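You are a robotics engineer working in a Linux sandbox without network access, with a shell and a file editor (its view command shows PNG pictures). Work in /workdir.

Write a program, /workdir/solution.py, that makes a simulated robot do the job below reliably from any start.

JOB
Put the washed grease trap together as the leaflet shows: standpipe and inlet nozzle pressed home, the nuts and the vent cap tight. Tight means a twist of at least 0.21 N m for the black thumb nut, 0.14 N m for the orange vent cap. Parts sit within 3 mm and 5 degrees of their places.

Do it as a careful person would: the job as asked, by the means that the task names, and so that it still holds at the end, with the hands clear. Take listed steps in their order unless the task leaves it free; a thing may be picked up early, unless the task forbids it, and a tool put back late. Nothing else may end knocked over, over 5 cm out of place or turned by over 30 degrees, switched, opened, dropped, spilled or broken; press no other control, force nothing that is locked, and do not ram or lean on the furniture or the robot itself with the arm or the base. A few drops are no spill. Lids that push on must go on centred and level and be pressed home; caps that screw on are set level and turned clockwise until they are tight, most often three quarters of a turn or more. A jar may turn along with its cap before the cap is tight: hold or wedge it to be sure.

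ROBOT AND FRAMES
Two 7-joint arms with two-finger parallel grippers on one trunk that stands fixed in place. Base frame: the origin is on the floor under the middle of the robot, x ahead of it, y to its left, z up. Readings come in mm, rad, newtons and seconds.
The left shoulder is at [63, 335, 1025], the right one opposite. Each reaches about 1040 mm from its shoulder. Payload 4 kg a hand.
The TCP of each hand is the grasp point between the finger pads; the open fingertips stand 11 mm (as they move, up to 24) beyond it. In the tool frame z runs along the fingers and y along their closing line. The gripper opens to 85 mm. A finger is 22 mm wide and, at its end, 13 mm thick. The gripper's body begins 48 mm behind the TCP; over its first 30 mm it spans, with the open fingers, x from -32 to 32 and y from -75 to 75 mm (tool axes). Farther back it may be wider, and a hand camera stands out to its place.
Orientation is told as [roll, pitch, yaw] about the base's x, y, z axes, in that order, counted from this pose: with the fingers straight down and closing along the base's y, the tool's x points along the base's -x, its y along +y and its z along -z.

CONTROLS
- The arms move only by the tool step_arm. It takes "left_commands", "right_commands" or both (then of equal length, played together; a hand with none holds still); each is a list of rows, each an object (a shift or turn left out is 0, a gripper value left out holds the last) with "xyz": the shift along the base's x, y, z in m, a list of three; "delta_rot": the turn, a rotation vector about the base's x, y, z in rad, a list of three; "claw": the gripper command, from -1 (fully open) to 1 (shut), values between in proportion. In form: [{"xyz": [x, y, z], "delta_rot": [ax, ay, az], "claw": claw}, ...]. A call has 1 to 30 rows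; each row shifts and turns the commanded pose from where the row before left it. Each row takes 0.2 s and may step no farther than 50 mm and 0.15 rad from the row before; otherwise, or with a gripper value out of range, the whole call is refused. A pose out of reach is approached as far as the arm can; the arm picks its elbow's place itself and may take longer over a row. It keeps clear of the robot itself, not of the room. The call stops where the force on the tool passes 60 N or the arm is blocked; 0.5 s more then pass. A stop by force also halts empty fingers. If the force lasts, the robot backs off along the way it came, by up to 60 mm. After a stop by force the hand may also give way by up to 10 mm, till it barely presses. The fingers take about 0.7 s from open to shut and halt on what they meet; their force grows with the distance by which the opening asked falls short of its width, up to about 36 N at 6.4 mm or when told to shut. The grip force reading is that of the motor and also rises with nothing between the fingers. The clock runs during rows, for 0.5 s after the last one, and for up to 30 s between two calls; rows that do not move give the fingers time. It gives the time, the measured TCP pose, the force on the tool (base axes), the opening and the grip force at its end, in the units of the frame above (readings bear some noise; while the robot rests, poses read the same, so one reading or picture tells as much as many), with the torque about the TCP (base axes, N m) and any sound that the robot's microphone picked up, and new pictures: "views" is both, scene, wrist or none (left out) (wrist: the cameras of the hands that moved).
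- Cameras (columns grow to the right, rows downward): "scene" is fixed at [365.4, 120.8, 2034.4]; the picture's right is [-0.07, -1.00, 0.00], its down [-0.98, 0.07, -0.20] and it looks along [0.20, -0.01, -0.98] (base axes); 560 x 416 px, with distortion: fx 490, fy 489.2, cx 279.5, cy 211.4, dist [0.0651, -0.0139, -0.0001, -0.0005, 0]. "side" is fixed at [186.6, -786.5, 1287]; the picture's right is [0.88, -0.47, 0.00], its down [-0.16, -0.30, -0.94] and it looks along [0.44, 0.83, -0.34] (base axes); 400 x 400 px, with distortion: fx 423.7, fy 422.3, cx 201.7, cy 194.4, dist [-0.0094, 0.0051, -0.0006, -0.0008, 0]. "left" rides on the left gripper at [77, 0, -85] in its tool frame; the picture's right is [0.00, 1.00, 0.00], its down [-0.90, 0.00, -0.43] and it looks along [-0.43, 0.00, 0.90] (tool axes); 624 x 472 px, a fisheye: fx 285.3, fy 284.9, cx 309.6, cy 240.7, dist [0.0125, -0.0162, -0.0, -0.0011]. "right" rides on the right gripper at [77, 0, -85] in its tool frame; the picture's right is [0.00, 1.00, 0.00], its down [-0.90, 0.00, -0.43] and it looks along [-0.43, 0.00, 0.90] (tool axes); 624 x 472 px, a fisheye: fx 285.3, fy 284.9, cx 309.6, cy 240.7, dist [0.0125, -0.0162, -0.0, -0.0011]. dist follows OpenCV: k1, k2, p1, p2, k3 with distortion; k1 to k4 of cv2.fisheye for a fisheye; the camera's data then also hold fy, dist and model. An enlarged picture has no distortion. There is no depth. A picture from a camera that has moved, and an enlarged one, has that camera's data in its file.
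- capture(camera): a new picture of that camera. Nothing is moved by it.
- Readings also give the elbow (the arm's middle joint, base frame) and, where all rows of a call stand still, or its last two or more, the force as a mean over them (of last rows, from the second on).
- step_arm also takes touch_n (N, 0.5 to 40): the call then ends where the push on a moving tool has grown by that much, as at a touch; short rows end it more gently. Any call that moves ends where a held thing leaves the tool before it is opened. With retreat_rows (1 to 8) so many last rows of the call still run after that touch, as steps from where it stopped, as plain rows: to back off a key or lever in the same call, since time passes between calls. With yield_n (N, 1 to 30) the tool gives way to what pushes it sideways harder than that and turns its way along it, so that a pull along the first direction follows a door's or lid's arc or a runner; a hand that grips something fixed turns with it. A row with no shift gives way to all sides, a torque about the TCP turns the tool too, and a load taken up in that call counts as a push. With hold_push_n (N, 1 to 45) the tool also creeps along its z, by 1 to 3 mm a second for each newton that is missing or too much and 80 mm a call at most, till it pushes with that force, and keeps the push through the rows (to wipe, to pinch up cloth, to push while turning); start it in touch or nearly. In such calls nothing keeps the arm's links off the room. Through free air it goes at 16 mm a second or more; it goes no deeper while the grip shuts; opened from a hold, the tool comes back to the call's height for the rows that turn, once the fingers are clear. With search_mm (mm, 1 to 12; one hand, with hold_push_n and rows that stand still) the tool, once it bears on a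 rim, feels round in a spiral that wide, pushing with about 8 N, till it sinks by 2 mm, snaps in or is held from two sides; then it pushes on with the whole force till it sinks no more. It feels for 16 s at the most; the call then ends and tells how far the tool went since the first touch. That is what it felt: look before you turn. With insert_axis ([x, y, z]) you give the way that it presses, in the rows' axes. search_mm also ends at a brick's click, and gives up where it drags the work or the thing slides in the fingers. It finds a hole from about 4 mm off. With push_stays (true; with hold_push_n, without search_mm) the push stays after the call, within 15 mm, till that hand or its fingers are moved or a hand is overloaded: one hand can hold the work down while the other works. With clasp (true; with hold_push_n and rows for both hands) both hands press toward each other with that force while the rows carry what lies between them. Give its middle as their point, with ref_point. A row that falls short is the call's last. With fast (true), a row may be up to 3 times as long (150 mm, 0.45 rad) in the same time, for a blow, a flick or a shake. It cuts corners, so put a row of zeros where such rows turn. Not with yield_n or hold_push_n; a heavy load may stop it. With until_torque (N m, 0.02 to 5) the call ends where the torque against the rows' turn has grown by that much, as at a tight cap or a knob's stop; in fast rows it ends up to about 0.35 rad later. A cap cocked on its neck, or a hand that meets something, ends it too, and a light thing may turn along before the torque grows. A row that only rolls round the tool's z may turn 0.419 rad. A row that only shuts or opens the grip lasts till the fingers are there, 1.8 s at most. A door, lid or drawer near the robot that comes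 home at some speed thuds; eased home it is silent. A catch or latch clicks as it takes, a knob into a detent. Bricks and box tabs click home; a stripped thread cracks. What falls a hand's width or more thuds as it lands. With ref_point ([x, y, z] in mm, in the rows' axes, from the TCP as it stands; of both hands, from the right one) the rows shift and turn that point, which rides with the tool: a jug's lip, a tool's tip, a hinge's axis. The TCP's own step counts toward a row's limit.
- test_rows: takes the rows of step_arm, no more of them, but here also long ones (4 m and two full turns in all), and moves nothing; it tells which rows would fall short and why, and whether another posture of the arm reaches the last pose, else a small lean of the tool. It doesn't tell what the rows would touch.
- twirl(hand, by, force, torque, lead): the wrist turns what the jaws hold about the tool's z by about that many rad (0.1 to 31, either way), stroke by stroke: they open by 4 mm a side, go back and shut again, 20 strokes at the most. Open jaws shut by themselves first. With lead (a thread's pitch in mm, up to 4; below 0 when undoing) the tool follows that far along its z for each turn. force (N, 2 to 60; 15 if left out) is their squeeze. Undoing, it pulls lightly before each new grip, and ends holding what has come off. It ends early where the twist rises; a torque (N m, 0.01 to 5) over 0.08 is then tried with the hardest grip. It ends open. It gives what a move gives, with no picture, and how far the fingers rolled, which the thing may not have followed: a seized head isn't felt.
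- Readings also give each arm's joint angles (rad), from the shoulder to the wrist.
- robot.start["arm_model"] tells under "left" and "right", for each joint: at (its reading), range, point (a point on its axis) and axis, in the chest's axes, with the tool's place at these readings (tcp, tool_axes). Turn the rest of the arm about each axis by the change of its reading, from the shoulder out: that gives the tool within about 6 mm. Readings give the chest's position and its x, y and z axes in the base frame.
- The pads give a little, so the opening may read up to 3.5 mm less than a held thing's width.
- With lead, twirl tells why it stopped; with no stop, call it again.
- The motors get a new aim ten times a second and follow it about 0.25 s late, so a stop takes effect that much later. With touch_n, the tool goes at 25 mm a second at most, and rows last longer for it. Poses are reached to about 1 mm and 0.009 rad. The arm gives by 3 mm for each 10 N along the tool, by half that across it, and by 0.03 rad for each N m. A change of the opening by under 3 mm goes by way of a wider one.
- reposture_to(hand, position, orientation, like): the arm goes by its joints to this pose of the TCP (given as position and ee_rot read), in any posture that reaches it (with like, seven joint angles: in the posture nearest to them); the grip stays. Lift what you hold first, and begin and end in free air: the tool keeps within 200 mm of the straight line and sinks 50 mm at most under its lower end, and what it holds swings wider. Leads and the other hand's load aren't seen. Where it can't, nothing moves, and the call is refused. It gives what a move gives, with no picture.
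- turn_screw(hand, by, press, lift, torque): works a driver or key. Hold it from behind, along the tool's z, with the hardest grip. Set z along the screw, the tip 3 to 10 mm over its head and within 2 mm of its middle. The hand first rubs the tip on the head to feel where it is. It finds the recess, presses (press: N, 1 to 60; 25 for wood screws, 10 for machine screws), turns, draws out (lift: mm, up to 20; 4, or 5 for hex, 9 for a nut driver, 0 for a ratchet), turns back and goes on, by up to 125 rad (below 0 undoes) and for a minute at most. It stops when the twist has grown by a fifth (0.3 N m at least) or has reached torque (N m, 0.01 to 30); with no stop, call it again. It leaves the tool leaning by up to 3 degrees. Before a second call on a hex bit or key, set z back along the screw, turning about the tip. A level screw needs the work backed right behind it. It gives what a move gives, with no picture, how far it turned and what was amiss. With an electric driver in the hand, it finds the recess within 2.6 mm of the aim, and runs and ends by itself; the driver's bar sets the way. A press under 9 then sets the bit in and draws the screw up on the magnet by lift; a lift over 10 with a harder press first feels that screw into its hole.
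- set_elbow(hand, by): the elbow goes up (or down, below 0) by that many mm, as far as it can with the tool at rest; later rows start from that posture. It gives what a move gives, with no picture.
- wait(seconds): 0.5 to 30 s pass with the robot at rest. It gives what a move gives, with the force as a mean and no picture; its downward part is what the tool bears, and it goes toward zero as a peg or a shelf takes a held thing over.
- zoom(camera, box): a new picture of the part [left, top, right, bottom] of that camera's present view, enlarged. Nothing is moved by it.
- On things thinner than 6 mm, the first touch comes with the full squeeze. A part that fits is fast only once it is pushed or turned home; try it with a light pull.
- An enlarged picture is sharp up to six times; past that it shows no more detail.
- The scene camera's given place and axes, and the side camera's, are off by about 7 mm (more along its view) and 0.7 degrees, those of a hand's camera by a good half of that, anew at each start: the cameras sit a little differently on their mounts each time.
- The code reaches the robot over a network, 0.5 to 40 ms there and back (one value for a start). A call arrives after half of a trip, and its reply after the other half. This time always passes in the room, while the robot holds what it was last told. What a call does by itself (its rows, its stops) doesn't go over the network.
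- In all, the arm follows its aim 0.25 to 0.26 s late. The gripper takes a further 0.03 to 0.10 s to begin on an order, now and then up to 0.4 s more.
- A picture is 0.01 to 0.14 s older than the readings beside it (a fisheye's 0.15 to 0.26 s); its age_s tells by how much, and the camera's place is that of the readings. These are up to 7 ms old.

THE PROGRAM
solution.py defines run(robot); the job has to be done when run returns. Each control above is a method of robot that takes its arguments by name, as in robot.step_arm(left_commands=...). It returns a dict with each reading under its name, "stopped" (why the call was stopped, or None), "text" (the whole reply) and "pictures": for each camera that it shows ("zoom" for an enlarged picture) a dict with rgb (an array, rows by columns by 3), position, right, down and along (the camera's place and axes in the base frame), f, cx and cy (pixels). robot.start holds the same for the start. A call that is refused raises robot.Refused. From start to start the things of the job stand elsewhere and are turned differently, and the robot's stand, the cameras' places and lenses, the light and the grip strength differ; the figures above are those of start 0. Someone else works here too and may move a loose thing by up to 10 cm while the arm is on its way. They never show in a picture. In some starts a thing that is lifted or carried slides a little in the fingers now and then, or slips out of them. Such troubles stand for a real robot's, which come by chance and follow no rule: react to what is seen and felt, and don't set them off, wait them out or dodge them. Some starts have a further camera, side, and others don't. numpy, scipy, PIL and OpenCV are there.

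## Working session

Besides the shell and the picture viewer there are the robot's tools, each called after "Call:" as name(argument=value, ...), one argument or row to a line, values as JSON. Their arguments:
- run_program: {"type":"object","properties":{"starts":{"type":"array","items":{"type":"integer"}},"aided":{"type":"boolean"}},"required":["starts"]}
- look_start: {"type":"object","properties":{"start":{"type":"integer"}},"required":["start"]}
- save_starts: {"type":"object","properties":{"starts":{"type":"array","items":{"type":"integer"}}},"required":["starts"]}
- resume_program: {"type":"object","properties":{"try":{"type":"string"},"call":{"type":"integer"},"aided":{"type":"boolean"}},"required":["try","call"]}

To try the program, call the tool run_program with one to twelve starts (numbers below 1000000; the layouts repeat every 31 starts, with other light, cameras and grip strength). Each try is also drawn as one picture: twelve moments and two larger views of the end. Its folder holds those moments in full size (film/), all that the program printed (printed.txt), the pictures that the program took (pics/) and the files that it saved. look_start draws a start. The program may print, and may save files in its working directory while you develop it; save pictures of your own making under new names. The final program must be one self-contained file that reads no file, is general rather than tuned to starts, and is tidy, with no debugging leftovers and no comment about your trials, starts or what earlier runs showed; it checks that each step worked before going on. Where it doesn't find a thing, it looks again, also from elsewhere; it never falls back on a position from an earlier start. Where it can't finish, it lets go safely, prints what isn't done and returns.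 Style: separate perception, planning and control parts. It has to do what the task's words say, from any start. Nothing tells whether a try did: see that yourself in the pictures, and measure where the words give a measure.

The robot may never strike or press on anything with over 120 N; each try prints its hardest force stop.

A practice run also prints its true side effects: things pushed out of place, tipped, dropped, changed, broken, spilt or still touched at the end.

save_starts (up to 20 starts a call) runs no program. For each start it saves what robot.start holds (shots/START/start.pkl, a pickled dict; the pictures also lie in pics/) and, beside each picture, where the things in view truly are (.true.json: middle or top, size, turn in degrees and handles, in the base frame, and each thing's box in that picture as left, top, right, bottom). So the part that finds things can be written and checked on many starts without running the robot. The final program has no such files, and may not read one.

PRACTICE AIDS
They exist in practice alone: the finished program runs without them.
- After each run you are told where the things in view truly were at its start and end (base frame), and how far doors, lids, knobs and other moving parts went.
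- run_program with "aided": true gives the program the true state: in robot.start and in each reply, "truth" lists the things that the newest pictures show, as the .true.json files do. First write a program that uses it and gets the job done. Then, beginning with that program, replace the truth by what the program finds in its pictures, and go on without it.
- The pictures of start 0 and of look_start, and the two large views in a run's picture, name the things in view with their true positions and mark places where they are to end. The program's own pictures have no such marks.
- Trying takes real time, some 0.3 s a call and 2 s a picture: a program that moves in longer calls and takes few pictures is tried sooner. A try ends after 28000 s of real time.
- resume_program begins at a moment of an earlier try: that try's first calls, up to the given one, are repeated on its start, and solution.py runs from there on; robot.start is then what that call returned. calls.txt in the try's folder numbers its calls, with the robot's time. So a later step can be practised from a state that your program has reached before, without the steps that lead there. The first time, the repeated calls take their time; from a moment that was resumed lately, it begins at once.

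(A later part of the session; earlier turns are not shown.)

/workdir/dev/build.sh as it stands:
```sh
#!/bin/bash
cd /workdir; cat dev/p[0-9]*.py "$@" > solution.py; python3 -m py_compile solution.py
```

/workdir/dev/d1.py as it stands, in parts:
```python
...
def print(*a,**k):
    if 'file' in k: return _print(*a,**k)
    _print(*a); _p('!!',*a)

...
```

```bash
cd /workdir; cat dev/p6_ctrl.py; sed -n 1,330p dev/p7_job.py
```

```text
# ---------------------------------------------------------------------------
# Control
# ---------------------------------------------------------------------------

FULL_OPENING = 85.0
ROWS_PER_CALL = 30
DOWN = [0, 0, -1]


class Link:
    """The line to the robot; keeps its latest readings."""

    def __init__(self, robot):
        self.robot = robot
        self.latest = robot.start
        self.heard = ""

    def call(self, control, **arguments):
        reply = getattr(self.robot, control)(**arguments)
        if "left_position" in reply:
            self.latest = reply
        self.heard += "".join(line for line in reply["text"].splitlines()
                              if line.startswith("heard"))
        return reply


class Arm:
    """Moves one arm and reads it. Rows count from the commanded pose, the aim."""

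    def __init__(self, link, hand):
        self.link = link
        self.hand = hand
        self.reach = Reach(link.robot.start, hand)
        self.aim = self.tool
        self.load = None
        self.held = None
        self.origin = None

    def reading(self, name):
        return self.link.latest[f"{self.hand}_{name}"]

    @property
    def tool(self):
        axes = Rotation.from_euler("xyz", self.reading("ee_rot")).as_matrix() @ READING_ZERO
        return pose(axes, self.reading("position"))

    @property
    def opening(self):
        return self.reading("gripper_width")

    @property
    def wound(self):
        """Whether the arm has wound one of its turning joints round toward its end."""
        return np.abs(self.reading("joint angles")[0:5:2]).max() > 2.3

    def points(self):
        """The surface of the hand and its load, in the tool frame."""
        hand = hand_points(round(self.opening))
        if self.load is None:
            return hand
        return np.vstack([hand, apply(self.held, part_points(self.load.kind))])

    def play(self, rows, **options):
        """Plays rows in as few calls as may be; returns why it stopped early, or None."""
        for first in range(0, len(rows), ROWS_PER_CALL):
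            commands = {f"{self.hand}_commands": rows[first:first + ROWS_PER_CALL]}
            stopped = self.link.call("step_arm", **commands, **options)["stopped"]
            if stopped:
                self.aim = self.tool
                return stopped
        return None

    def follow(self, poses, **options):
        rows = []
        longest, widest = (145, 0.44) if options.get("fast") else (49, 0.148)
        for goal in poses:
            shift, turn = goal[:3, 3] - self.aim[:3, 3], turn_between(self.aim, goal)
            count = int(max(1, np.ceil(length(shift) / longest), np.ceil(length(turn) / widest)))
            rows += [{"xyz": (shift / count / 1000).tolist(),
                      "delta_rot": (turn / count).tolist()}] * count
            self.aim = goal
        return self.play(rows, **options)

    def move(self, goal, step=25.0, **options):
        return self.follow(self.reach.line(self.aim, goal, step), **options)

    def miss(self, goal):
        """How far the tool is from a pose, with a degree counted as a millimetre."""
        tool = self.tool
        return max(length((goal - tool)[:3, 3]), length(turn_between(tool, goal)) / DEG)

    def settle(self, goal, within=0.6):
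        """Brings the tool, in free air, as close to a nearby pose as it will come."""
        self.move(goal)
        for _ in range(8):
            if self.miss(goal) < within:
                break
            self.aim = between(goal, self.tool, 0.6 if self.miss(goal) < 2 else 1.0)
            self.follow([goal])

    def reposture(self, goal):
        """Goes by the joints to a pose, with the elbow up; tells whether there was a way."""
        angles = Rotation.from_matrix(goal[:3, :3] @ READING_ZERO).as_euler("xyz")
        try:
            self.link.call("reposture_to", hand=self.hand, position=goal[:3, 3].tolist(),
                           orientation=angles.tolist(), like=self.reach.joints(goal))
        except self.link.robot.Refused:
            return False
        self.aim = self.tool
        return True

    def grip(self, opening):
        self.play([{"claw": float(np.clip(1 - 2 * opening / FULL_OPENING, -1, 1))}])

    def feel_for_hole(self, push):
        self.play([{}] * 5, hold_push_n=push, search_mm=5, insert_axis=DOWN)
        self.aim = self.tool

    def twist_about(self, point):
        """The torque on the tool about the upright line through a point, in N m."""
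        lever = (self.tool[:3, 3] - point) / 1000
        return self.reading("torque")[2] + np.cross(lever, self.reading("ft_force"))[2]


class Eyes:
    """Takes pictures."""

    def __init__(self, link):
        self.link = link
        self.cameras = {name: Camera(picture)
                        for name, picture in link.robot.start["pictures"].items()}
        self.mounts = {hand: inverse(Arm(link, hand).tool)
                       @ View(self.cameras[hand].picture, self.cameras[hand]).given
                       for hand in HANDS}

    def fixed(self, name):
        picture = self.link.call("capture", camera=name)["pictures"][name]
        return View(picture, self.cameras[name])

    def from_hand(self, arm, points=None):
        """The hand camera's view once the arm rests, enlarged round the points if given."""
        self.link.call("wait", seconds=0.5)
        frame = self.box_round(arm, points) if points is not None else None
        if frame is None:
            picture = self.link.call("capture", camera=arm.hand)["pictures"][arm.hand]
        else:
            picture = self.link.call("zoom", camera=arm.hand, box=frame)["pictures"]["zoom"]
        picture = dict(picture, position=apply(arm.tool, CAMERA_PLACE))
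        hand = [solid.at(arm.tool) for solid in hand_solids(arm.opening)]
        return View(picture, self.cameras[arm.hand], hand)

    def box_round(self, arm, points):
        """The part of the hand camera's picture that holds the points; None if most of it."""
        camera = self.cameras[arm.hand]
        pixels = View(camera.picture, camera).project(
            points, arm.tool @ self.mounts[arm.hand] @ camera.offset)
        half = np.maximum(0.57 * np.ptp(pixels, axis=0) + 16, 52)
        middle = (pixels.min(axis=0) + pixels.max(axis=0)) / 2
        low, high = middle - half, middle + half
        inside = (low > 0).all() and (high < camera.picture["rgb"].shape[1::-1]).all()
        return [int(side) for side in (*low, *high)] if inside and half.max() < 215 else None


# ---------------------------------------------------------------------------
# The job
# ---------------------------------------------------------------------------


class Lost(Failure):
    """A part is nowhere to be seen."""


class Missing(Failure):
    """A part is not where it was last seen."""

    def __init__(self, thing, how):
        super().__init__(f"the {thing.kind.name} {how}")
        self.thing = thing


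@dataclass
class Thread:
    """The twist that counts as tight, and how far the part is screwed down."""

    twist: float
    travel: float
    pitch: float


@dataclass
class Step:
    """A step of the leaflet. The place is in the frame of the tank or the lid; the part meets
    its seat from entry above it and goes in with a push of force N."""

    kind: Kind
    on: Kind
    place: np.ndarray
    entry: float
    force: float = 4.0
    snaps: bool = False
    thread: Thread = None


STEPS = ([Step(kind, TANK, level(x, 0, TANK_FLOOR), 120, 6)
          for kind, x in zip((GREEN, YELLOW, GREEN), SLOTS)]
         + [Step(PIPE, TANK, level(SPIGOT, 0, TANK_FLOOR), 20, 13, snaps=True),
            Step(BELL, TANK, level(SPIGOT, 0, 50), 46),
            Step(BASKET, TANK, level(INLET - 0.5, 0, 55), 72),
            Step(LID, TANK, level(0, 0, FLANGE - 0.4), 21, 5)]
         + [Step(NUT, TANK, level(x, y, FLANGE + 4.8), 16, 6, thread=Thread(0.21, 6, 1.0))
            for x, y in STUDS]
         + [Step(CAP, LID, level(VENT, 0, 7.5), 13, 6, thread=Thread(0.14, 4.5, 1.25)),
            Step(NOZZLE, LID, level(INLET, 0, 4.5), 13, 13, snaps=True)])
FLAT_PARTS = [(LID, 1), (YELLOW, 1), (GREEN, 2), (BASKET, 1)]
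ROUND_PARTS = [(PIPE, 1), (BELL, 1), (NOZZLE, 1), (CAP, 1), (NUT, 4)]
CALIBRATION_VIEWS = [(270, 20, 0, 0), (300, 35, 25, 0), (250, 15, 0, 70), (280, 15, 0, -70),
                     (240, 8, 0, -115), (300, 8, 0, 110), (230, 35, -25, 0)]
SURVEY_VIEWS = [(-190, 290, 0, 0), (-50, 310, 20, -12), (110, 380, 50, 12)]
SLIPS = [(0, 0), (0, 10), (0, -10), (9, 0), (0, 22), (0, -22), (9, 12), (9, -12)]


class Mover:
    """Takes the hands about the bench, one at a time, and lets them look."""

    def __init__(self, robot):
        self.link = Link(robot)
        self.arms = {hand: Arm(self.link, hand) for hand in HANDS}
        self.eyes = Eyes(self.link)
        self.world = World()
        self.posts = {}
        self.gauged = []

    def go(self, arm, goal):
        """Goes toward a pose over all that stands about; tells whether the hand got as near
        to it as the arm reaches."""
        way = route(arm.reach, arm.aim, goal, arm.points(), self.world.ceiling(arm.load))
        stopped = arm.follow(way + way[-1:])
        self.check_load(arm, stopped)
        if stopped:
            raise Failure(f"the {arm.hand} arm met something on its way")
        arrived = arm.miss(way[-1]) < 5
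        arm.aim = arm.aim if arrived else arm.tool
        return arrived

    def head_for(self, arm, goal):
        """Goes toward a pose; if the arm's joints wind up on the way or it does not get
        there, it sets them right and goes again. Tells whether it arrived."""
        if (self.go(arm, goal) or self.go(arm, goal)) and not arm.wound:
            return True
        rest = arm.reach.upright_arm(arm.aim)
        self.go(arm, rest)
        arm.reposture(rest)
        return self.go(arm, goal) or self.go(arm, goal)

    def travel(self, arm, goal):
        if not self.head_for(arm, goal):
            raise Failure(f"the {arm.hand} arm does not get where it should")

    def headroom(self, arm, tool):
        """How far a tool pose must rise for the hand and its load to pass over all things."""
        return self.world.ceiling(arm.load) - apply(tool, arm.points())[:, 2].min()

    def check_load(self, arm, stopped=None):
        """Notes where the load is now; raises if it is no longer in the fingers."""
        if arm.load is not None:
            thing, width = arm.load, arm.load.kind.grip.width
            thing.frame = arm.tool @ arm.held
            if arm.opening < width - min(5, 0.6 * width) or "left the tool" in (stopped or ""):
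                arm.load = None
                arm.grip(thing.kind.grip.wide)
                raise Missing(thing, "slipped out of the fingers")

    def park(self, arm):
        """Takes a hand out to its own side, away from the tank."""
        if self.posts.get(arm.hand) != "parked":
            reach = arm.reach
            way = reach.facing(self.world.base().frame[:3, 3]) + reach.side * 75 * DEG
            place = apply(level(*reach.shoulder[:2], 0, way), [440, 0, 1170])
            self.travel(arm, pose(tool_axes(way, 10 * DEG), place))
            self.posts[arm.hand] = "parked"

    def use(self, hand, place=None):
        """The arm of a hand, with the other out of its way; that may go on watching the tank
        if the work is at a place on the hand's own side."""
        arm, other = self.arms[hand], self.arms[other_hand(hand)]
        own_side = place is not None and arm.reach.side * wrap(
            bearing(place) - bearing(self.world.base().frame[:3, 3])) > 0
        if not (own_side and self.posts.get(other.hand) == "watching"):
            self.park(other)
        self.posts[hand] = "working"
        return arm

    def view(self, arm, thing=None):
        """The hand camera's view, enlarged round a thing if one is given."""
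        points = None if thing is None else apply(thing.frame, thing.kind.corners())
        return self.eyes.from_hand(arm, points)

    def view_from(self, arm, tool, thing=None):
        self.head_for(arm, tool)
        return self.view(arm, thing)

    def side_view(self, arm, thing):
        """An arm's view from the side of a thing at or over the tank, in a list; may be empty."""
        if self.posts.get(arm.hand) != "watching":
            tool = side_lookout(arm.reach, apply(self.world.every(TANK)[0].frame, [0, 0, 190]))
            if tool is None:
                return []
            arm.grip(FULL_OPENING)
            self.head_for(arm, tool)
            self.posts[arm.hand] = "watching"
        return [self.view(arm, thing)]

    def watch(self, arm, thing):
        """The other hand's views of a thing that this arm works on."""
        other = self.arms[other_hand(arm.hand)]
        hand = [solid.at(arm.tool) for solid in hand_solids(arm.opening) + [CAMERA_BODY]]
        views = self.side_view(other, thing) if other.hand in self.gauged else []
        return [view.behind(hand) for view in views]

    def locate(self, views, thing, freedom, **options):
        """Fits a thing in views, with all else as screens."""
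        others = self.world.solids(without=thing)
        return fit([view.behind(others) for view in views], self.world.looks(thing), thing.frame,
                   freedom, **options)


class Scout(Mover):
    """Finds the tank and the parts, and keeps track of them."""

    def __init__(self, robot):
        super().__init__(robot)
        self.reaches = {}
        self.shifts = itertools.cycle((120, -120, 60, -60, 0))

    def nearest_hand(self, point, hands=None):
        return min(hands or self.reaches,
                   key=lambda hand: length((point - self.arms[hand].reach.shoulder)[:2]))

    def find_tank(self):
        for arm in self.arms.values():
            arm.grip(FULL_OPENING)
        for swing in np.array([15, 55, -15]) * DEG:
            views = []
            for arm in self.arms.values():
                way = arm.reach.side * swing
                place = apply(level(*arm.reach.shoulder[:2], 0, way), [360, 0, 1170])
                if not arm.reposture(pose(tool_axes(way, 25 * DEG), place)):
                    self.head_for(arm, pose(tool_axes(way, 25 * DEG), place))
                views.append(self.view(arm))
            views += [self.eyes.fixed(name) for name in self.eyes.cameras if name not in HANDS]
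            for view in sorted(views, key=lambda view: -view.eye[2]):
                for found in search([view], TANK, grid(level(450), 550, 950, 5), height=0):
                    if found.good(0.56) and self.confirm_tank(found.frame):
                        return
        raise Failure("the tank was not found")

    def confirm_tank(self, frame):
        """Looks closely at what may be the tank, and gauges the hand cameras on it."""
        tank = Thing(TANK, level(*frame[:2, 3], BENCH, yaw_of(frame)), fitted=True)
        self.world.things = [tank]
        self.posts.clear()
        first = self.nearest_hand(frame[:3, 3], HANDS)
        if not self.find_base_again(self.use(first), leeway=10):
            return False
        views, near = {}, []
        for hand in sorted(HANDS, key=lambda hand: hand != first):
            middle, arm = apply(tank.frame, [0, 0, FLANGE]), self.use(hand)
            tools = [lookout(arm.reach, middle, distance, *np.array(angles) * DEG)
                     for distance, *angles in CALIBRATION_VIEWS]
            tools = [tool for tool in tools if tool is not None]
            near += [hand] * (len(tools) >= 5)
            views[hand] = [self.view_from(arm, tool, tank) for tool in tools if hand in near]
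            views[hand] += self.side_view(arm, tank)
        found = calibrate(sum(views.values(), []), tank.frame)
        tank.frame = found.frame
        self.gauged = [hand for hand in HANDS if judged(views[hand], TANK, found.frame).good(0.6)]
        self.reaches = {hand: self.arms[hand].reach for hand in near if hand in self.gauged}
        return bool(self.reaches)

    def look_over(self, arm, target):
        """Wide views of the bench before, round and beyond a point."""
        away = np.array([*unit((target - arm.reach.shoulder)[:2]), 0])
        views = []
        for beyond, distance, lean, swing in SURVEY_VIEWS:
            tools = [lookout(arm.reach, target + (beyond - back) * away, distance, lean * DEG,
                             swing * DEG) for back in (0, 50, 100)]
            tools = [tool for tool in tools if tool is not None]
            views += [self.view_from(arm, tool) for tool in tools[:1]]
        return views

    def find_base_again(self, arm, leeway=0.0):
        """Searches round where the tank was; leeway allows for a camera not yet gauged."""
        base = self.world.base()
        top, height = apply(base.frame, [0, 0, base.kind.height]), base.frame[2, 3]
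        places = grid(base.frame, 300, 240) + UP * (height - BENCH - 2)
        for distance, lean, short in ((320, 20, 70), (420, 25, 70), (400, 45, 0)):
            target = top - short * unit((top - arm.reach.shoulder) * [1, 1, 0])
            tool = lookout(arm.reach, target, distance, lean * DEG, -0.2)
            views = [self.view_from(arm, tool)] if tool is not None else []
            for found in search(views, self.world.looks(base), places, height=leeway):
                if found.good(0.58):
                    self.world.move_base(level(*found.frame[:2, 3], height, yaw_of(found.frame)))
                    return True
        return False

    def track_base(self, arm):
        """Updates where the tank is, and looks for it if it has gone; tells if it had stayed."""
        base = self.world.base()
        views = [self.view(arm)] + self.watch(arm, base)
        found = self.locate(views, base, standing(base.kind, 2, 0))
        if found.good(0.6, 60) and apart(base.kind, base.frame, found.frame) < 2:
            self.world.move_base(between(base.frame, found.frame, 0.35))
        elif found.good(0.6, 60):
            if found.support > self.locate(views, base, np.zeros(6), reaches=()).support + 0.2:
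                self.world.move_base(found.frame)
        elif found.count >= 40 and found.support < 0.5:
            if not self.find_base_again(self.use(arm.hand)):
                raise Failure("the tank was not found again")
            return False
        return True

    def look_along(self, shift=0.0):
        """Views along the bench to both sides of the tank."""
        tank = self.world.every(TANK)[0].frame
        stations = [apply(tank, [x + shift, 0, 0]) for x in (-520, -270, 0, 270, 520)]
        views = []
        for station in sorted(stations, key=bearing, reverse=True):
            arm = self.use(self.nearest_hand(station))
            arm.grip(FULL_OPENING)
            views += self.look_over(arm, station + UP * 60 * (length(station - tank[:3, 3]) < 200))
        return views

    def behind_tank(self, distance):
        """A frame that lies along the bench, so far behind the tank."""
        frame = level(*self.world.base().frame[:2, 3], BENCH, self.world.along)
        return shifted(frame, distance * np.sign(frame[:3, 1] @ frame[:3, 3]) * frame[:3, 1])

    def bench(self):
        """The places round the tank that a hand may reach."""
        places = grid(self.behind_tank(60), 800, 310)
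        spans = [np.linalg.norm((places - reach.shoulder)[:, :2], axis=1)
                 for reach in self.reaches.values()]
        return places[np.min(spans, axis=0) < 950]

    def survey(self):
        """Finds the parts and what else stands round the tank."""
        views, world = self.look_along(), self.world
        world.along = yaw_of(world.base().frame)
        for kind, count in FLAT_PARTS:
            self.add_found(views, kind, world.standing_room(self.bench(), decks=False), count)
        self.note_fixtures(views)
        for kind, count in ROUND_PARTS:
            self.add_found(views, kind, world.standing_room(self.bench(), decks=False), count)

    def add_found(self, views, kind, places, count=1):
        """Adds up to count things of a kind that are seen on the places and not yet known."""
        known = self.world.every(kind)
        views = [view.behind(self.world.solids()) for view in views]
        yaws = kind.yaws() if kind.symmetry else [self.world.along]
        new = [found for found in search(views, kind, places, count + len(known), yaws)
               if not any(alike(kind, found.frame, thing.frame, 15, np.pi) for thing in known)]
        self.world.things += [Thing(kind, found.frame) for found in new[:count]]

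    def note_fixtures(self, views):
        """Adds the baffles' rack, the blue tray and the leaflet to what is in the way."""
        world = self.world
        baffles = world.every(GREEN) + world.every(YELLOW)
        world.along = yaw_of((baffles + world.every(TANK))[0].frame)
        views = [view.behind(world.solids()) for view in views]
        for kind, places in ((TRAY, grid(self.behind_tank(0), 620, 300, 6)),
                             (LEAFLET, grid(self.behind_tank(220), 380, 150, 6))):
            for found in search(views, kind, places, yaws=world.along + np.array([0, np.pi]), height=1):
                frame = level(*found.frame[:2, 3], BENCH, yaw_of(found.frame))
                world.fixtures += Thing(kind, frame).solids()
                world.free_spots += [frame @ spot for spot in TRAY_SPOTS if kind is TRAY]
        world.fixtures += [post.at(thing.frame) for thing in baffles for post in RACK_POSTS]

    def goal(self, step):
        return self.world.every(step.on)[0].frame @ step.place

    def seek(self, views, step, region):
        """Adds a part for the step that is seen in a region or on the way into its place."""
        way_in = step.kind.spot * [1, 1, 0] + UP * np.arange(0, step.entry + 12, 2)[:, None]
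        places = [self.world.standing_room(region, decks=True), apply(self.goal(step), way_in)]
        self.add_found(views, step.kind, np.vstack(places))

    def find_again(self, thing, step):
        """Forgets where a part was and looks for it round there."""
        self.world.things.remove(thing)
        place = np.array([*thing.frame[:2, 3], BENCH + 30])
        if length((thing.frame - self.world.base().frame)[:2, 3]) < 190:
            place[2] = BENCH + FLANGE - 20
        arm = self.use(self.nearest_hand(place))
```

```bash
cd /workdir; sed -n 331,670p dev/p7_job.py
```

```text
        arm.grip(FULL_OPENING)
        views = self.look_over(arm, place)
        self.seek(views + [self.view_from(arm, tool) for tool in [
            lookout(arm.reach, place, 260, 25 * DEG, 0.6 * arm.reach.side)] if tool is not None],
            step, grid(thing.frame, 220, 220))

    def choose(self, step):
        """The loose part that is to be fitted in a step."""
        for _ in range(3):
            if not self.world.loose(step.kind):
                self.seek(self.look_along(next(self.shifts)), step, self.bench())
        if not self.world.loose(step.kind):
            raise Lost(f"no {step.kind.name} was found")
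        goal = self.goal(step)
        things = sorted(self.world.loose(step.kind),
                        key=lambda thing: length((thing.frame - goal)[:2, 3]))
        for thing in things if len(things) > 1 else []:
            if self.engaged(thing, step) or self.transfer(thing, step):
                return thing
        return things[0]

    def engaged(self, thing, step):
        """Whether a part already stands in the way into its place."""
        gap = (thing.frame - self.goal(step))[:3, 3]
        most = step.thread.travel + 3 if step.thread else step.entry - 3
        return length(gap[:2]) < 3.5 and -6 < gap[2] < most

    def transfer(self, thing, step):
        return plan_transfer(self.reaches, self.world, thing, thing.frame, self.goal(step),
                             step.entry)


class Fitter(Scout):
    """Grips, carries, fits and tightens the parts."""

    def face_view(self, arm, thing):
        """A pose that looks at the face of a baffle, where least stands before it."""
        top = apply(thing.frame, [0, 0, 90])
        tools = [lookout(arm.reach, top, 240, 50 * DEG, swing * DEG) for swing in range(-60, 61, 15)]
        tools = [tool for tool in tools if tool is not None]
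        return max(tools, default=None,
                   key=lambda tool: abs((apply(tool, CAMERA_PLACE) - top) @ thing.frame[:3, 0]))

    def reach_round(self, arm, thing, tool_for, spare=0.0):
        """Brings the open fingers round a part, looking on the way and once they are there.
        If they come down on something, they may stay higher by up to spare."""
        kind = thing.kind
        height = max(self.headroom(arm, tool_for()), 40)
        tools = [raised(tool_for(), height)]
        if kind.sway:
            tools.insert(0, self.face_view(arm, thing))
        views = [self.view_from(arm, tool, thing) for tool in tools if tool is not None]
        found = self.locate(views, thing, standing(kind, 5, 1.5))
        if not found.good(0.5):
            raise Missing(thing, "is not where it was")
        thing.frame = found.frame
        self.travel(arm, raised(tool_for(), kind.grip.bite + 8))
        touched = arm.move(tool_for(), 4, touch_n=5)
        shy = max((arm.tool - tool_for())[2, 3], 0) + 3 if touched else 0
        if shy > spare:
            self.world.bad_grips.append(arm.tool)
            raise Missing(thing, "or something beside it was touched too early")
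        views.append(self.view(arm, thing))
        found = self.locate(views, thing, standing(kind, 3, 3))
        thing.frame = found.frame if found.good(0.5) else thing.frame
        if not self.locate(views[1:], thing, standing(kind, 1, 1), reaches=(2,)).good(0.3, 0):
            raise Missing(thing, "is not between the fingers")
        arm.settle(raised(tool_for(), shy), 1.0)

    def pick(self, arm, thing, grasp):
        kind = thing.kind
        arm.grip(kind.grip.wide)
        spare = kind.grip.spare + 3 - grasp.shy
        self.reach_round(arm, thing, lambda: grasp.tool(kind, thing.frame), spare)
        arm.grip(0)
        if not -2.4 < arm.opening - kind.grip.width < 1.5:
            self.world.bad_grips.append(arm.tool)
            arm.grip(kind.grip.wide)
            raise Missing(thing, "was not gripped as it should be")
        thing.frame = upright(thing.frame)
        tool = grasp.tool(kind, thing.frame, canted=False) if grasp.cant else arm.tool
        arm.load, arm.held, arm.origin = thing, inverse(tool) @ thing.frame, thing.frame
        arm.held[1, 3] -= apply(arm.held, [0, 0, kind.height - kind.grip.bite / 2])[1]

    def lift(self, arm):
        name = arm.load.kind.name
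        stopped = arm.move(raised(arm.aim, 14), 5, touch_n=12)
        self.check_load(arm, stopped)
        if stopped:
            self.let_go(arm)
            raise Failure(f"the {name} does not lift")

    def look_at_load(self, arm, from_side, doubt=2.0):
        """Updates how the part lies in the hand, if it has slid or turned by more than doubt."""
        thing, grip = arm.load, arm.load.kind.grip
        self.check_load(arm)
        views = [self.view(arm, thing)] + (self.watch(arm, thing) if from_side else [])
        pads = arm.tool @ level(z=fingertip(grip.width) - grip.bite / 2)
        expected, best = thing.frame, None
        for slide, pitch in SLIPS:
            thing.frame = pads @ nudge([0, 0, slide, 0, pitch * DEG, 0]) @ inverse(pads) @ expected
            found = self.locate(views, thing, [2.5, 0.5, 2.5, 0.004, 0.05, 0.008], pivot=pads)
            best = found if best is None or found.support > best.support + 0.05 else best
            if best.good(0.75, 0) or not best.count:
                break
        slid = best.good(0.5) and apart(thing.kind, best.frame, expected) > doubt
        thing.frame = best.frame if slid else expected
        arm.held = inverse(arm.tool) @ thing.frame

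    def hold_at(self, arm, frame):
        return frame @ inverse(arm.held)

    def lower(self, arm, goal, force):
        """Lowers the load till it bears; returns how far above the goal it then is."""
        depth = (arm.aim @ arm.held)[2, 3] - goal[2, 3] + 2 + force / 3
        self.check_load(arm, arm.move(raised(arm.aim, -depth), 2.5, touch_n=force))
        return arm.load.frame[2, 3] - goal[2, 3]

    def press(self, arm, step, seat):
        """Pushes the load down onto its seat; tells whether it got there."""
        self.link.heard = ""
        gap = self.lower(arm, seat, step.force)
        if gap > 3:
            arm.feel_for_hole(max(step.force, 6))
            gap = self.lower(arm, seat, step.force)
        return gap < 3 and (not step.snaps or self.is_fast(arm))

    def insert(self, arm, step, spin):
        """Carries the load to its place and puts it in; a nut or cap onto its thread's start."""
        rest = step.thread.travel if step.thread else 0
        from_side = step.thread is None

        def seat(height=0.0):
            return raised(self.goal(step) @ level(yaw=spin), max(height, rest))

        if self.engaged(arm.load, step) and self.press(arm, step, seat()):
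            return
        self.lift(arm)
        for doubt in (2.0, 0.0, 0.0, 0.0):
            for _ in range(2):
                height = max(self.world.ceiling(arm.load) - seat()[2, 3] + rest, step.entry + 6)
                self.travel(arm, self.hold_at(arm, seat(height)))
                self.look_at_load(arm, from_side, doubt)
                if self.track_base(arm):
                    break
            self.travel(arm, self.hold_at(arm, seat(step.entry + 6)))
            self.look_at_load(arm, from_side, doubt)
            arm.settle(self.hold_at(arm, seat(step.entry + 4)))
            if step.entry > 30 and self.lower(arm, seat(step.entry - 14), 2.5) > 0.5:
                continue
            if self.press(arm, step, seat()):
                return
        raise Failure(f"the {step.kind.name} does not go into its place")

    def is_fast(self, arm):
        """Whether the load has snapped in, or else stays in its seat under a light pull."""
        if "snap" in self.link.heard:
            return True
        arm.aim = arm.tool
        arm.move(raised(arm.aim, 1.8), 1)
        arm.play([{}] * 3)
        fast = arm.reading("ft_force")[2] < -2.5
        arm.move(raised(arm.aim, -3.5), 1)
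        return fast

    def let_go(self, arm):
        thing, arm.load = arm.load, None
        thing.frame = upright(thing.frame)
        arm.grip(thing.kind.grip.loose)
        arm.move(arm.reach.drawn_in(raised(arm.aim, thing.kind.grip.bite + 6)), 8)

    def set_down(self, arm, frame):
        self.lift(arm)
        self.travel(arm, self.hold_at(arm, raised(frame, 36)))
        self.look_at_load(arm, from_side=False)
        arm.settle(self.hold_at(arm, raised(frame, 34)))
        self.lower(arm, frame, 3)
        self.let_go(arm)

    def carry(self, thing, transfer, put):
        """Picks a part up and puts it as told; if that fails, it goes back where it was."""
        arm = self.use(transfer.hand, thing.frame[:3, 3])
        self.pick(arm, thing, transfer.grasp)
        try:
            put(arm)
        except Failure:
            if arm.load is not None:
                self.set_down(self.use(arm.hand), arm.origin)
            raise
        if arm.origin[2, 3] < BENCH + 6 and not thing.kind.sway:
            self.world.free_spots.append(arm.origin)
        return arm

    def bring(self, thing, step):
        """Takes a part to its place, by way of a free spot if no one grasp will do."""
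        transfer = self.transfer(thing, step)
        if transfer is None:
            relay = plan_relay(self.reaches, self.world, thing, self.goal(step), step.entry)
            if relay is not None:
                spot = relay[0] @ level(yaw=relay[1].spin)
                self.carry(thing, relay[1], lambda arm: self.set_down(arm, spot))
                transfer = self.transfer(thing, step)
        if transfer is None:
            self.world.things.remove(thing)
            raise Failure(f"no hand can take the {thing.kind.name} to its place")
        arm = self.carry(thing, transfer, lambda arm: self.insert(arm, step, transfer.spin))
        self.let_go(arm)
        return arm

    def swing(self, arm, tool_at, heading, pace, **options):
        """Takes the hand round a nut to a heading; returns why it stopped early, or None."""
        start = arm.reach.split(arm.aim)[1]
        headings = np.linspace(start, heading, int(abs(heading - start) / pace) + 2)[1:]
        return arm.follow([tool_at(one) for one in headings], **options)

    def run_down(self, arm, step, stroke, tool_at):
        """Turns a nut or cap with a light grip, stroke by stroke, till it resists."""
        grip, thread = step.kind.grip, step.thread
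        quick = {"pace": 0.4, "fast": True} if stroke.lean < 6 * DEG else {"pace": 0.145}
        turns = thread.travel / thread.pitch + 3
        for _ in range(int(turns * 2 * np.pi / (stroke.first - stroke.last))):
            self.swing(arm, tool_at, stroke.first, **quick)
            arm.grip(grip.width - 4)
            seated = self.swing(arm, tool_at, stroke.last, until_torque=0.11, **quick)
            arm.grip(grip.loose)
            if seated:
                return

    def tighten(self, arm, thing, step, stroke, tool_at):
        """Turns a nut or cap till it is tight, and on till the twist is well beyond that or
        the pads slip; tells whether it then holds the twist."""
        middle = (stroke.first + stroke.last) / 2

        def resists(margin):
            self.swing(arm, tool_at, middle + 27 * DEG, 0.145)
            arm.grip(0)
            slack = max(0.0, -arm.twist_about(thing.frame[:3, 3]))
            stopped = self.swing(arm, tool_at, middle - 27 * DEG, 0.035,
                                 until_torque=margin * step.thread.twist + slack)
            arm.grip(step.kind.grip.loose)
            return "torque" in (stopped or "")

        if not any(resists(1.2) for _ in range(8)):
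            return False
        return any([resists(2.5), resists(2.5)]) or resists(1.5) or resists(1.2)

    def screw(self, thing, step):
        """Runs a nut or cap down its thread and tightens it."""
        kind, height = thing.kind, self.goal(step)[2, 3]
        stroke = plan_stroke(self.reaches, self.world, thing, level(*thing.frame[:2, 3], height))
        if stroke is None:
            raise Failure(f"no hand can turn the {kind.name}")

        def tool_at(heading):
            return grasp_pose(kind, level(*thing.frame[:2, 3], height), heading, stroke.lean)

        arm = self.use(stroke.hand)
        arm.grip(kind.grip.loose)
        self.reach_round(arm, thing, lambda: tool_at((stroke.first + stroke.last) / 2))
        self.run_down(arm, step, stroke, tool_at)
        tight = self.tighten(arm, thing, step, stroke, tool_at)
        arm.move(arm.reach.drawn_in(raised(arm.aim, 25)), 8)
        if not tight:
            raise Missing(thing, "does not get tight")
        thing.frame = level(*thing.frame[:2, 3], height)
        return arm

    def check(self, arm, thing, step):
        """Looks at a part that was put in; raises unless it is in its place."""
        views = [self.view(arm, thing)]
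        self.travel(arm, arm.reach.drawn_in(raised(arm.aim, max(40, self.headroom(arm, arm.aim)))))
        views += [self.view(arm, thing)] + self.watch(arm, thing)
        found = self.locate(views, thing, standing(thing.kind, 3, 3))
        if not found.good(0.4):
            raise Missing(thing, "is not seen in its place")
        thing.frame = found.frame
        if self.off(thing, step) > 2.5:
            self.track_base(arm)
        if self.off(thing, step) > 3:
            raise Failure(f"the {thing.kind.name} is not quite in its place")
        thing.frame = level(*thing.frame[:2, 3], self.goal(step)[2, 3], yaw_of(thing.frame))

    def off(self, thing, step):
        """How far a part is from its place; it cannot be below its seat, so that counts less."""
        gap = (thing.frame - self.goal(step))[:3, 3]
        return length([*gap[:2], max(gap[2], -gap[2] / 2)])

    def do(self, step):
        """Does one step of the leaflet, in a few attempts if need be."""
        for attempts_left in range(4, -1, -1):
            try:
                thing = self.choose(step)
                if not (step.thread and self.engaged(thing, step)):
                    arm = self.bring(thing, step)
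                if step.thread:
                    arm = self.screw(thing, step)
                self.check(arm, thing, step)
                thing.fitted = True
                return
            except Missing as missing:
                if not attempts_left:
                    raise
                print(f"{missing}; looking again")
                self.find_again(missing.thing, step)
            except Failure as failure:
                if isinstance(failure, Lost) or not attempts_left:
                    raise
                print(f"{failure}; trying again")

    def withdraw(self, arm):
        """Sets down what a hand still holds and takes the hand clear."""
        if arm.load is not None:
            self.set_down(arm, arm.origin)
        if self.world.things:
            self.park(arm)


def run(robot):
    fitter = Fitter(robot)
    undone = list(STEPS)
    try:
        fitter.find_tank()
        fitter.survey()
        while undone:
            fitter.do(undone[0])
            undone.pop(0)
    except (Failure, robot.Refused) as failure:
        print(f"Stopped: {failure}. Not done: {', '.join(step.kind.name for step in undone)}.")
    for arm in fitter.arms.values():
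        try:
            fitter.withdraw(arm)
        except (Failure, robot.Refused) as failure:
            print(f"The {arm.hand} hand could not be taken clear: {failure}.")
```

```bash
cd /workdir; awk 'length>100 {print FILENAME": "FNR": "length}' dev/p[0-9]*.py; dev/build.sh; python3 -m pyflakes solution.py 2>&1 | head; python3 - <<'E'
import ast,re
src=open('solution.py').read()
t=ast.parse(src)
names=set()
for n in ast.walk(t):
    if isinstance(n,(ast.FunctionDef,ast.ClassDef)): names.add(n.name)
for n in t.body:
    if isinstance(n,ast.Assign):
        for x in n.targets:
            if isinstance(x,ast.Name): names.add(x.id)
for n in sorted(names):
    if len(re.findall(r'\b'+n+r'\b',src))<2: print('unused',n)
E
cat dev/ed.py; cat dev/x8.py; cat dev/d1.py | head -80
```

```text
dev/p4_kin.py: 80: 101
dev/p5_plan.py: 85: 101
dev/p5_plan.py: 185: 103
dev/p7_job.py: 309: 104
dev/p7_job.py: 369: 101
python3.13: No module named pyflakes
unused __post_init__
unused tilt_of
def sub(f,a,b,n=1):
    f=f if '/' in f else [g for g in __import__('glob').glob('/workdir/dev/'+f+'_*.py')][0]
    s=open(f).read(); assert a in s,(f,a); open(f,'w').write(s.replace(a,b,n))
def rep(f,start,end,new):
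    f=f if '/' in f else [g for g in __import__('glob').glob('/workdir/dev/'+f+'_*.py')][0]
    s=open(f).read(); i=s.index(start); j=s.index(end,i+1) if end else len(s); open(f,'w').write(s[:i]+new+s[j:])

# ---- how much further do the nuts turn after the job
import resource
_F=[None]
_wrap(Fitter,'__init__',lambda r,s,robot:_F.__setitem__(0,s))
_run2=run
def _yaw(f,thing):
    ts=[t for t in f.link.latest.get('truth',[]) if length(np.array(t['centre'])-apply(thing.frame,[0,0,9]))<8]
    return round(ts[0]['yaw']) if ts else None
def _probe(f):
    for step in STEPS:
        if not step.thread: continue
        try: goal=f.goal(step)
        except IndexError: return
        ts=[t for t in f.world.every(step.kind) if t.fitted and length((t.frame-goal)[:3,3])<5]
        if not ts: continue
        thing=ts[0]; kind=thing.kind; height=goal[2,3]
        stroke=plan_stroke(f.reaches,f.world,thing,level(*thing.frame[:2,3],height))
        if stroke is None: continue
        tool_at=lambda h:grasp_pose(kind,level(*thing.frame[:2,3],height),h,stroke.lean)
        arm=f.use(stroke.hand); arm.grip(kind.grip.loose); mid=(stroke.first+stroke.last)/2
        f.reach_round(arm,thing,lambda:tool_at(mid)); out=[]
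        for k in range(3):
            f.swing(arm,tool_at,mid+27*DEG,0.145); arm.grip(0); out.append(f'|y{_yaw(f,thing)}')
            for i in range(1,7):
                f.swing(arm,tool_at,mid+(27-9*i)*DEG,0.035)
                out.append(f"{arm.twist_about(thing.frame[:3,3]):.2f}/{_yaw(f,thing)}")
            force=arm.reading('grasp_force'); arm.grip(kind.grip.loose)
        _p('PROBE',kind.name,round(stroke.lean/DEG),force,' '.join(out))
        arm.move(arm.reach.drawn_in(raised(arm.aim,25)),8)
def run(robot):
    _run2(robot); _p('===== STEP 13 end, MB',resource.getrusage(0).ru_maxrss/1e3)
    if PROBE and 'truth' in robot.start:
        try: _probe(_F[0])
        except Failure as e: _p('probe failed',e)
        for arm in _F[0].arms.values(): _F[0].withdraw(arm)
PROBE=False


# ---- dev hooks
import pickle, time
def _d(F): return f"({F[0,3]:.1f},{F[1,3]:.1f},{F[2,3]:.1f}) y{yaw_of(F)/DEG:.1f} t{tilt_of(F)/DEG:.1f}"
_LOG=open('log.txt','w'); _T0=time.time(); _L=[None]; _V=[]
def _p(*a):
    print(f"{_L[0].latest['time_s'] if _L[0] else 0:.0f}/{time.time()-_T0:.0f} c{getattr(_L[0],'n',0)}",*a,file=_LOG,flush=True)
def _vd(v): return dict(pic=v.data,cam=[n for n,c in _E[0].cameras.items() if c is v.camera][0],err=v.camera.error.copy(),gains=v.camera.gains,screens=[(s.frame,s.half,s.round) for s in v.screens.solids])
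_E=[None]
def _wrap(owner,name,after):
    f=getattr(owner,name) if not isinstance(owner,dict) else owner[name]
    def g(*a,**k):
        r=f(*a,**k); after(r,*a,**k); return r
    if isinstance(owner,dict): owner[name]=g
    else: setattr(owner,name,g)
def _call(r,self,control,**k):
    _L[0]=self; self.n=getattr(self,'n',0)+1
    if 'truth' in r and r['truth'] and r.get('pictures'):
        self.truth=r['truth']; K=self.__dict__.setdefault('known',{})
        hands=[np.array(self.latest[h+'_position']) for h in HANDS]
        for t in r['truth']:
            c=np.array(t['centre']); old=K.setdefault(t['name'],[]); n={'black thumb nut':4,'green baffle':2}.get(t['name'],1)
            d=[length(c-o) for o in old]
            if len(old)<n and min(d+[99])>20: old.append(c); continue
            if min(d)>3:
                others=[np.array(u['centre']) for u in r['truth'] if u['name']==t['name'] and u is not t]
                i=min(range(len(old)),key=lambda i:d[i]+1e4*any(length(old[i]-o)<3 for o in others))
                if min(length(c-h) for h in hands)>90 or 'tank' in t['name']: _p('   @ TRUTH moved',t['name'],old[i],'->',c,'tilt',t['tilt'])
                old[i]=c
    t=[l for l in r['text'].split('\n') if l.startswith(('heard','left hand','right hand','stopped','the left','the right'))]
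    if t and not (len(t)==1 and 'torque grew' in t[0] and 0): _p('   #',control,[q for q in k if 'commands' not in q],' '.join(t).replace('the force on the tool changed by as much as was asked','touch').split('; the commanded')[0][:170])
_wrap(Link,'call',_call)
_wrap(Eyes,'__init__',lambda r,s,l:_E.__setitem__(0,s))
def _tr(kind,F):
    key=kind.name.replace('lid','trap lid').replace('vent ','').replace('blue tray','blue draining')
    c=apply(F,[0,0,{'tank':72}.get(kind.name,kind.height/2)])
    ts=[t for t in getattr(_L[0],'truth',[]) if key in t['name']]
    if not ts: return ''
    t=min(ts,key=lambda t:length(np.array(t['centre'])-c))
    return f" | err {np.round(c-t['centre'],1)}"+(f" y{wrap(kind.symmetry*(yaw_of(F)-t['yaw']*DEG))/DEG/kind.symmetry:.1f}" if kind.symmetry else '')+f" t{t['tilt']}"
def _loc(r,self,views,thing,freedom,**k):
    import sys
    who=sys._getframe(2).f_code.co_name
    _V.append(1); n=len(_V)
    if who=='look_at_load' and views is _PV[0][0]:
        if r.support<_PV[0][1]+0.05: return
    _PV[0]=(views,r.support)
    if _SAVE:
        o=self.world.solids(without=thing)
        pickle.dump(dict(views=[_vd(v.behind(o)) for v in views],kind=thing.kind.name,start=thing.frame,frame=r.frame,freedom=freedom,opts=k,who=who,truth=getattr(_L[0],'truth',None)),open(f'fit{n:03d}.pkl','wb'))
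    _p(f' fit{n} {who} {thing.kind.name} {_d(r.frame)} s{r.support:.2f} n{r.count} d{np.round((r.frame-thing.frame)[:3,3],1)}'+_tr(thing.kind,r.frame))
_SAVE=True; _PV=[(None,0)]
_wrap(Mover,'locate',_loc)
def _srch(r,views,kind,places,*a,**k):
    _p(f' search {kind.name}:',[f'{_d(f.frame)} s{f.support:.2f} n{f.count}' for f in r])
_wrap(globals(),'search',_srch)
_wrap(globals(),'calibrate',lambda r,views,t:_p(' calib',_d(r.frame),r.support,len(views),_tr(TANK,r.frame),[np.round(_E[0].cameras[h].error/[1,1,1,DEG,DEG,DEG],2) for h in HANDS]))
_wrap(globals(),'plan_transfer',lambda r,re,w,t,f,g,e:_p('PLAN',t.kind.name,_d(f),'->',_d(g),r and f"{r.hand} head {wrap(yaw_of(f)+r.grasp.heading)/DEG:.0f} lean {r.grasp.lean/DEG:.0f} cant {r.grasp.cant/DEG:.0f} shy {r.grasp.shy} end {wrap(yaw_of(g)+r.grasp.heading+r.spin)/DEG:.0f} m{r.grasp.merit:.0f}"))
_wrap(globals(),'plan_stroke',lambda r,*a:_p('STROKE',r and f"{r.hand} lean {r.lean/DEG:.0f} {r.first/DEG:.0f}..{r.last/DEG:.0f}"))
_wrap(Fitter,'lower',lambda r,s,arm,g,f:_p(f'  lower gap {r:.1f} xy {np.round((arm.load.frame-g)[:2,3],1)} F',arm.reading('ft_force')))
_wrap(Fitter,'pick',lambda r,s,arm,t,g:_p(f'  picked w {arm.opening} f {arm.reading("grasp_force")}'))
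def _sv(r,self,*a):
    pickle.dump([_vd(v) for v in r],open(f'survey{self.link.n}.pkl','wb'))
_wrap(Scout,'look_along',_sv)
_wrap(Scout,'seek',lambda r,s,v,*a:_sv(v,s))
_print=print
def print(*a,**k):
    if 'file' in k: return _print(*a,**k)
    _print(*a); _p('!!',*a)

def _dump(f,i):
    w=f.world
    st=dict(things=[(t.kind.name,t.frame,t.fitted) for t in w.things],fix=[(s.frame,s.half,s.round) for s in w.fixtures],spots=w.free_spots,
        cams={n:c.error for n,c in f.eyes.cameras.items()},reaches=list(f.reaches),gauged=f.gauged,aims={h:a.aim for h,a in f.arms.items()},posts=f.posts,start=dict(_START[0]),call=f.link.n,step=i)
    pickle.dump(st,open(f'state{i:02d}.pkl','wb')); _p(f'===== STEP {i} {STEPS[i].kind.name if i<len(STEPS) else "end"} at call {f.link.n}')
_START=[None]
_do=Fitter.do
def _do2(self,step):
    _dump(self,[s is step for s in STEPS].index(True)); return _do(self,step)
```

```bash
cd /workdir; grep -n -E "!!|TRUTH|left the tool|heard" runs/023_start7/log.txt | cut -c1-220 | tail -30; echo; grep -l "left the tool" runs/*/log.txt
```

```text
37:328/1659 c184    # step_arm ['touch_n'] stopped in row 25 (right hand): the held thing left the tool
38:329/1660 c185 !! the yellow baffle slipped out of the fingers; looking again
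39:341/1676 c190    @ TRUTH moved yellow baffle [ 621.  -73. 1032.] -> [618. -72. 904.] tilt 0
45:545/1984 c294 !! no yellow baffle was found; trying again
49:744/2283 c395 !! no yellow baffle was found; trying again
54:945/2587 c496 !! no yellow baffle was found; trying again
58:1143/2860 c597 !! Stopped: no yellow baffle was found. Not done: yellow baffle, green baffle, standpipe, siphon bell, strainer basket, lid, thumb nut, thumb nut, thumb nut, thumb nut, vent cap, inlet nozzle.

runs/021_start1/log.txt
runs/023_start7/log.txt
```

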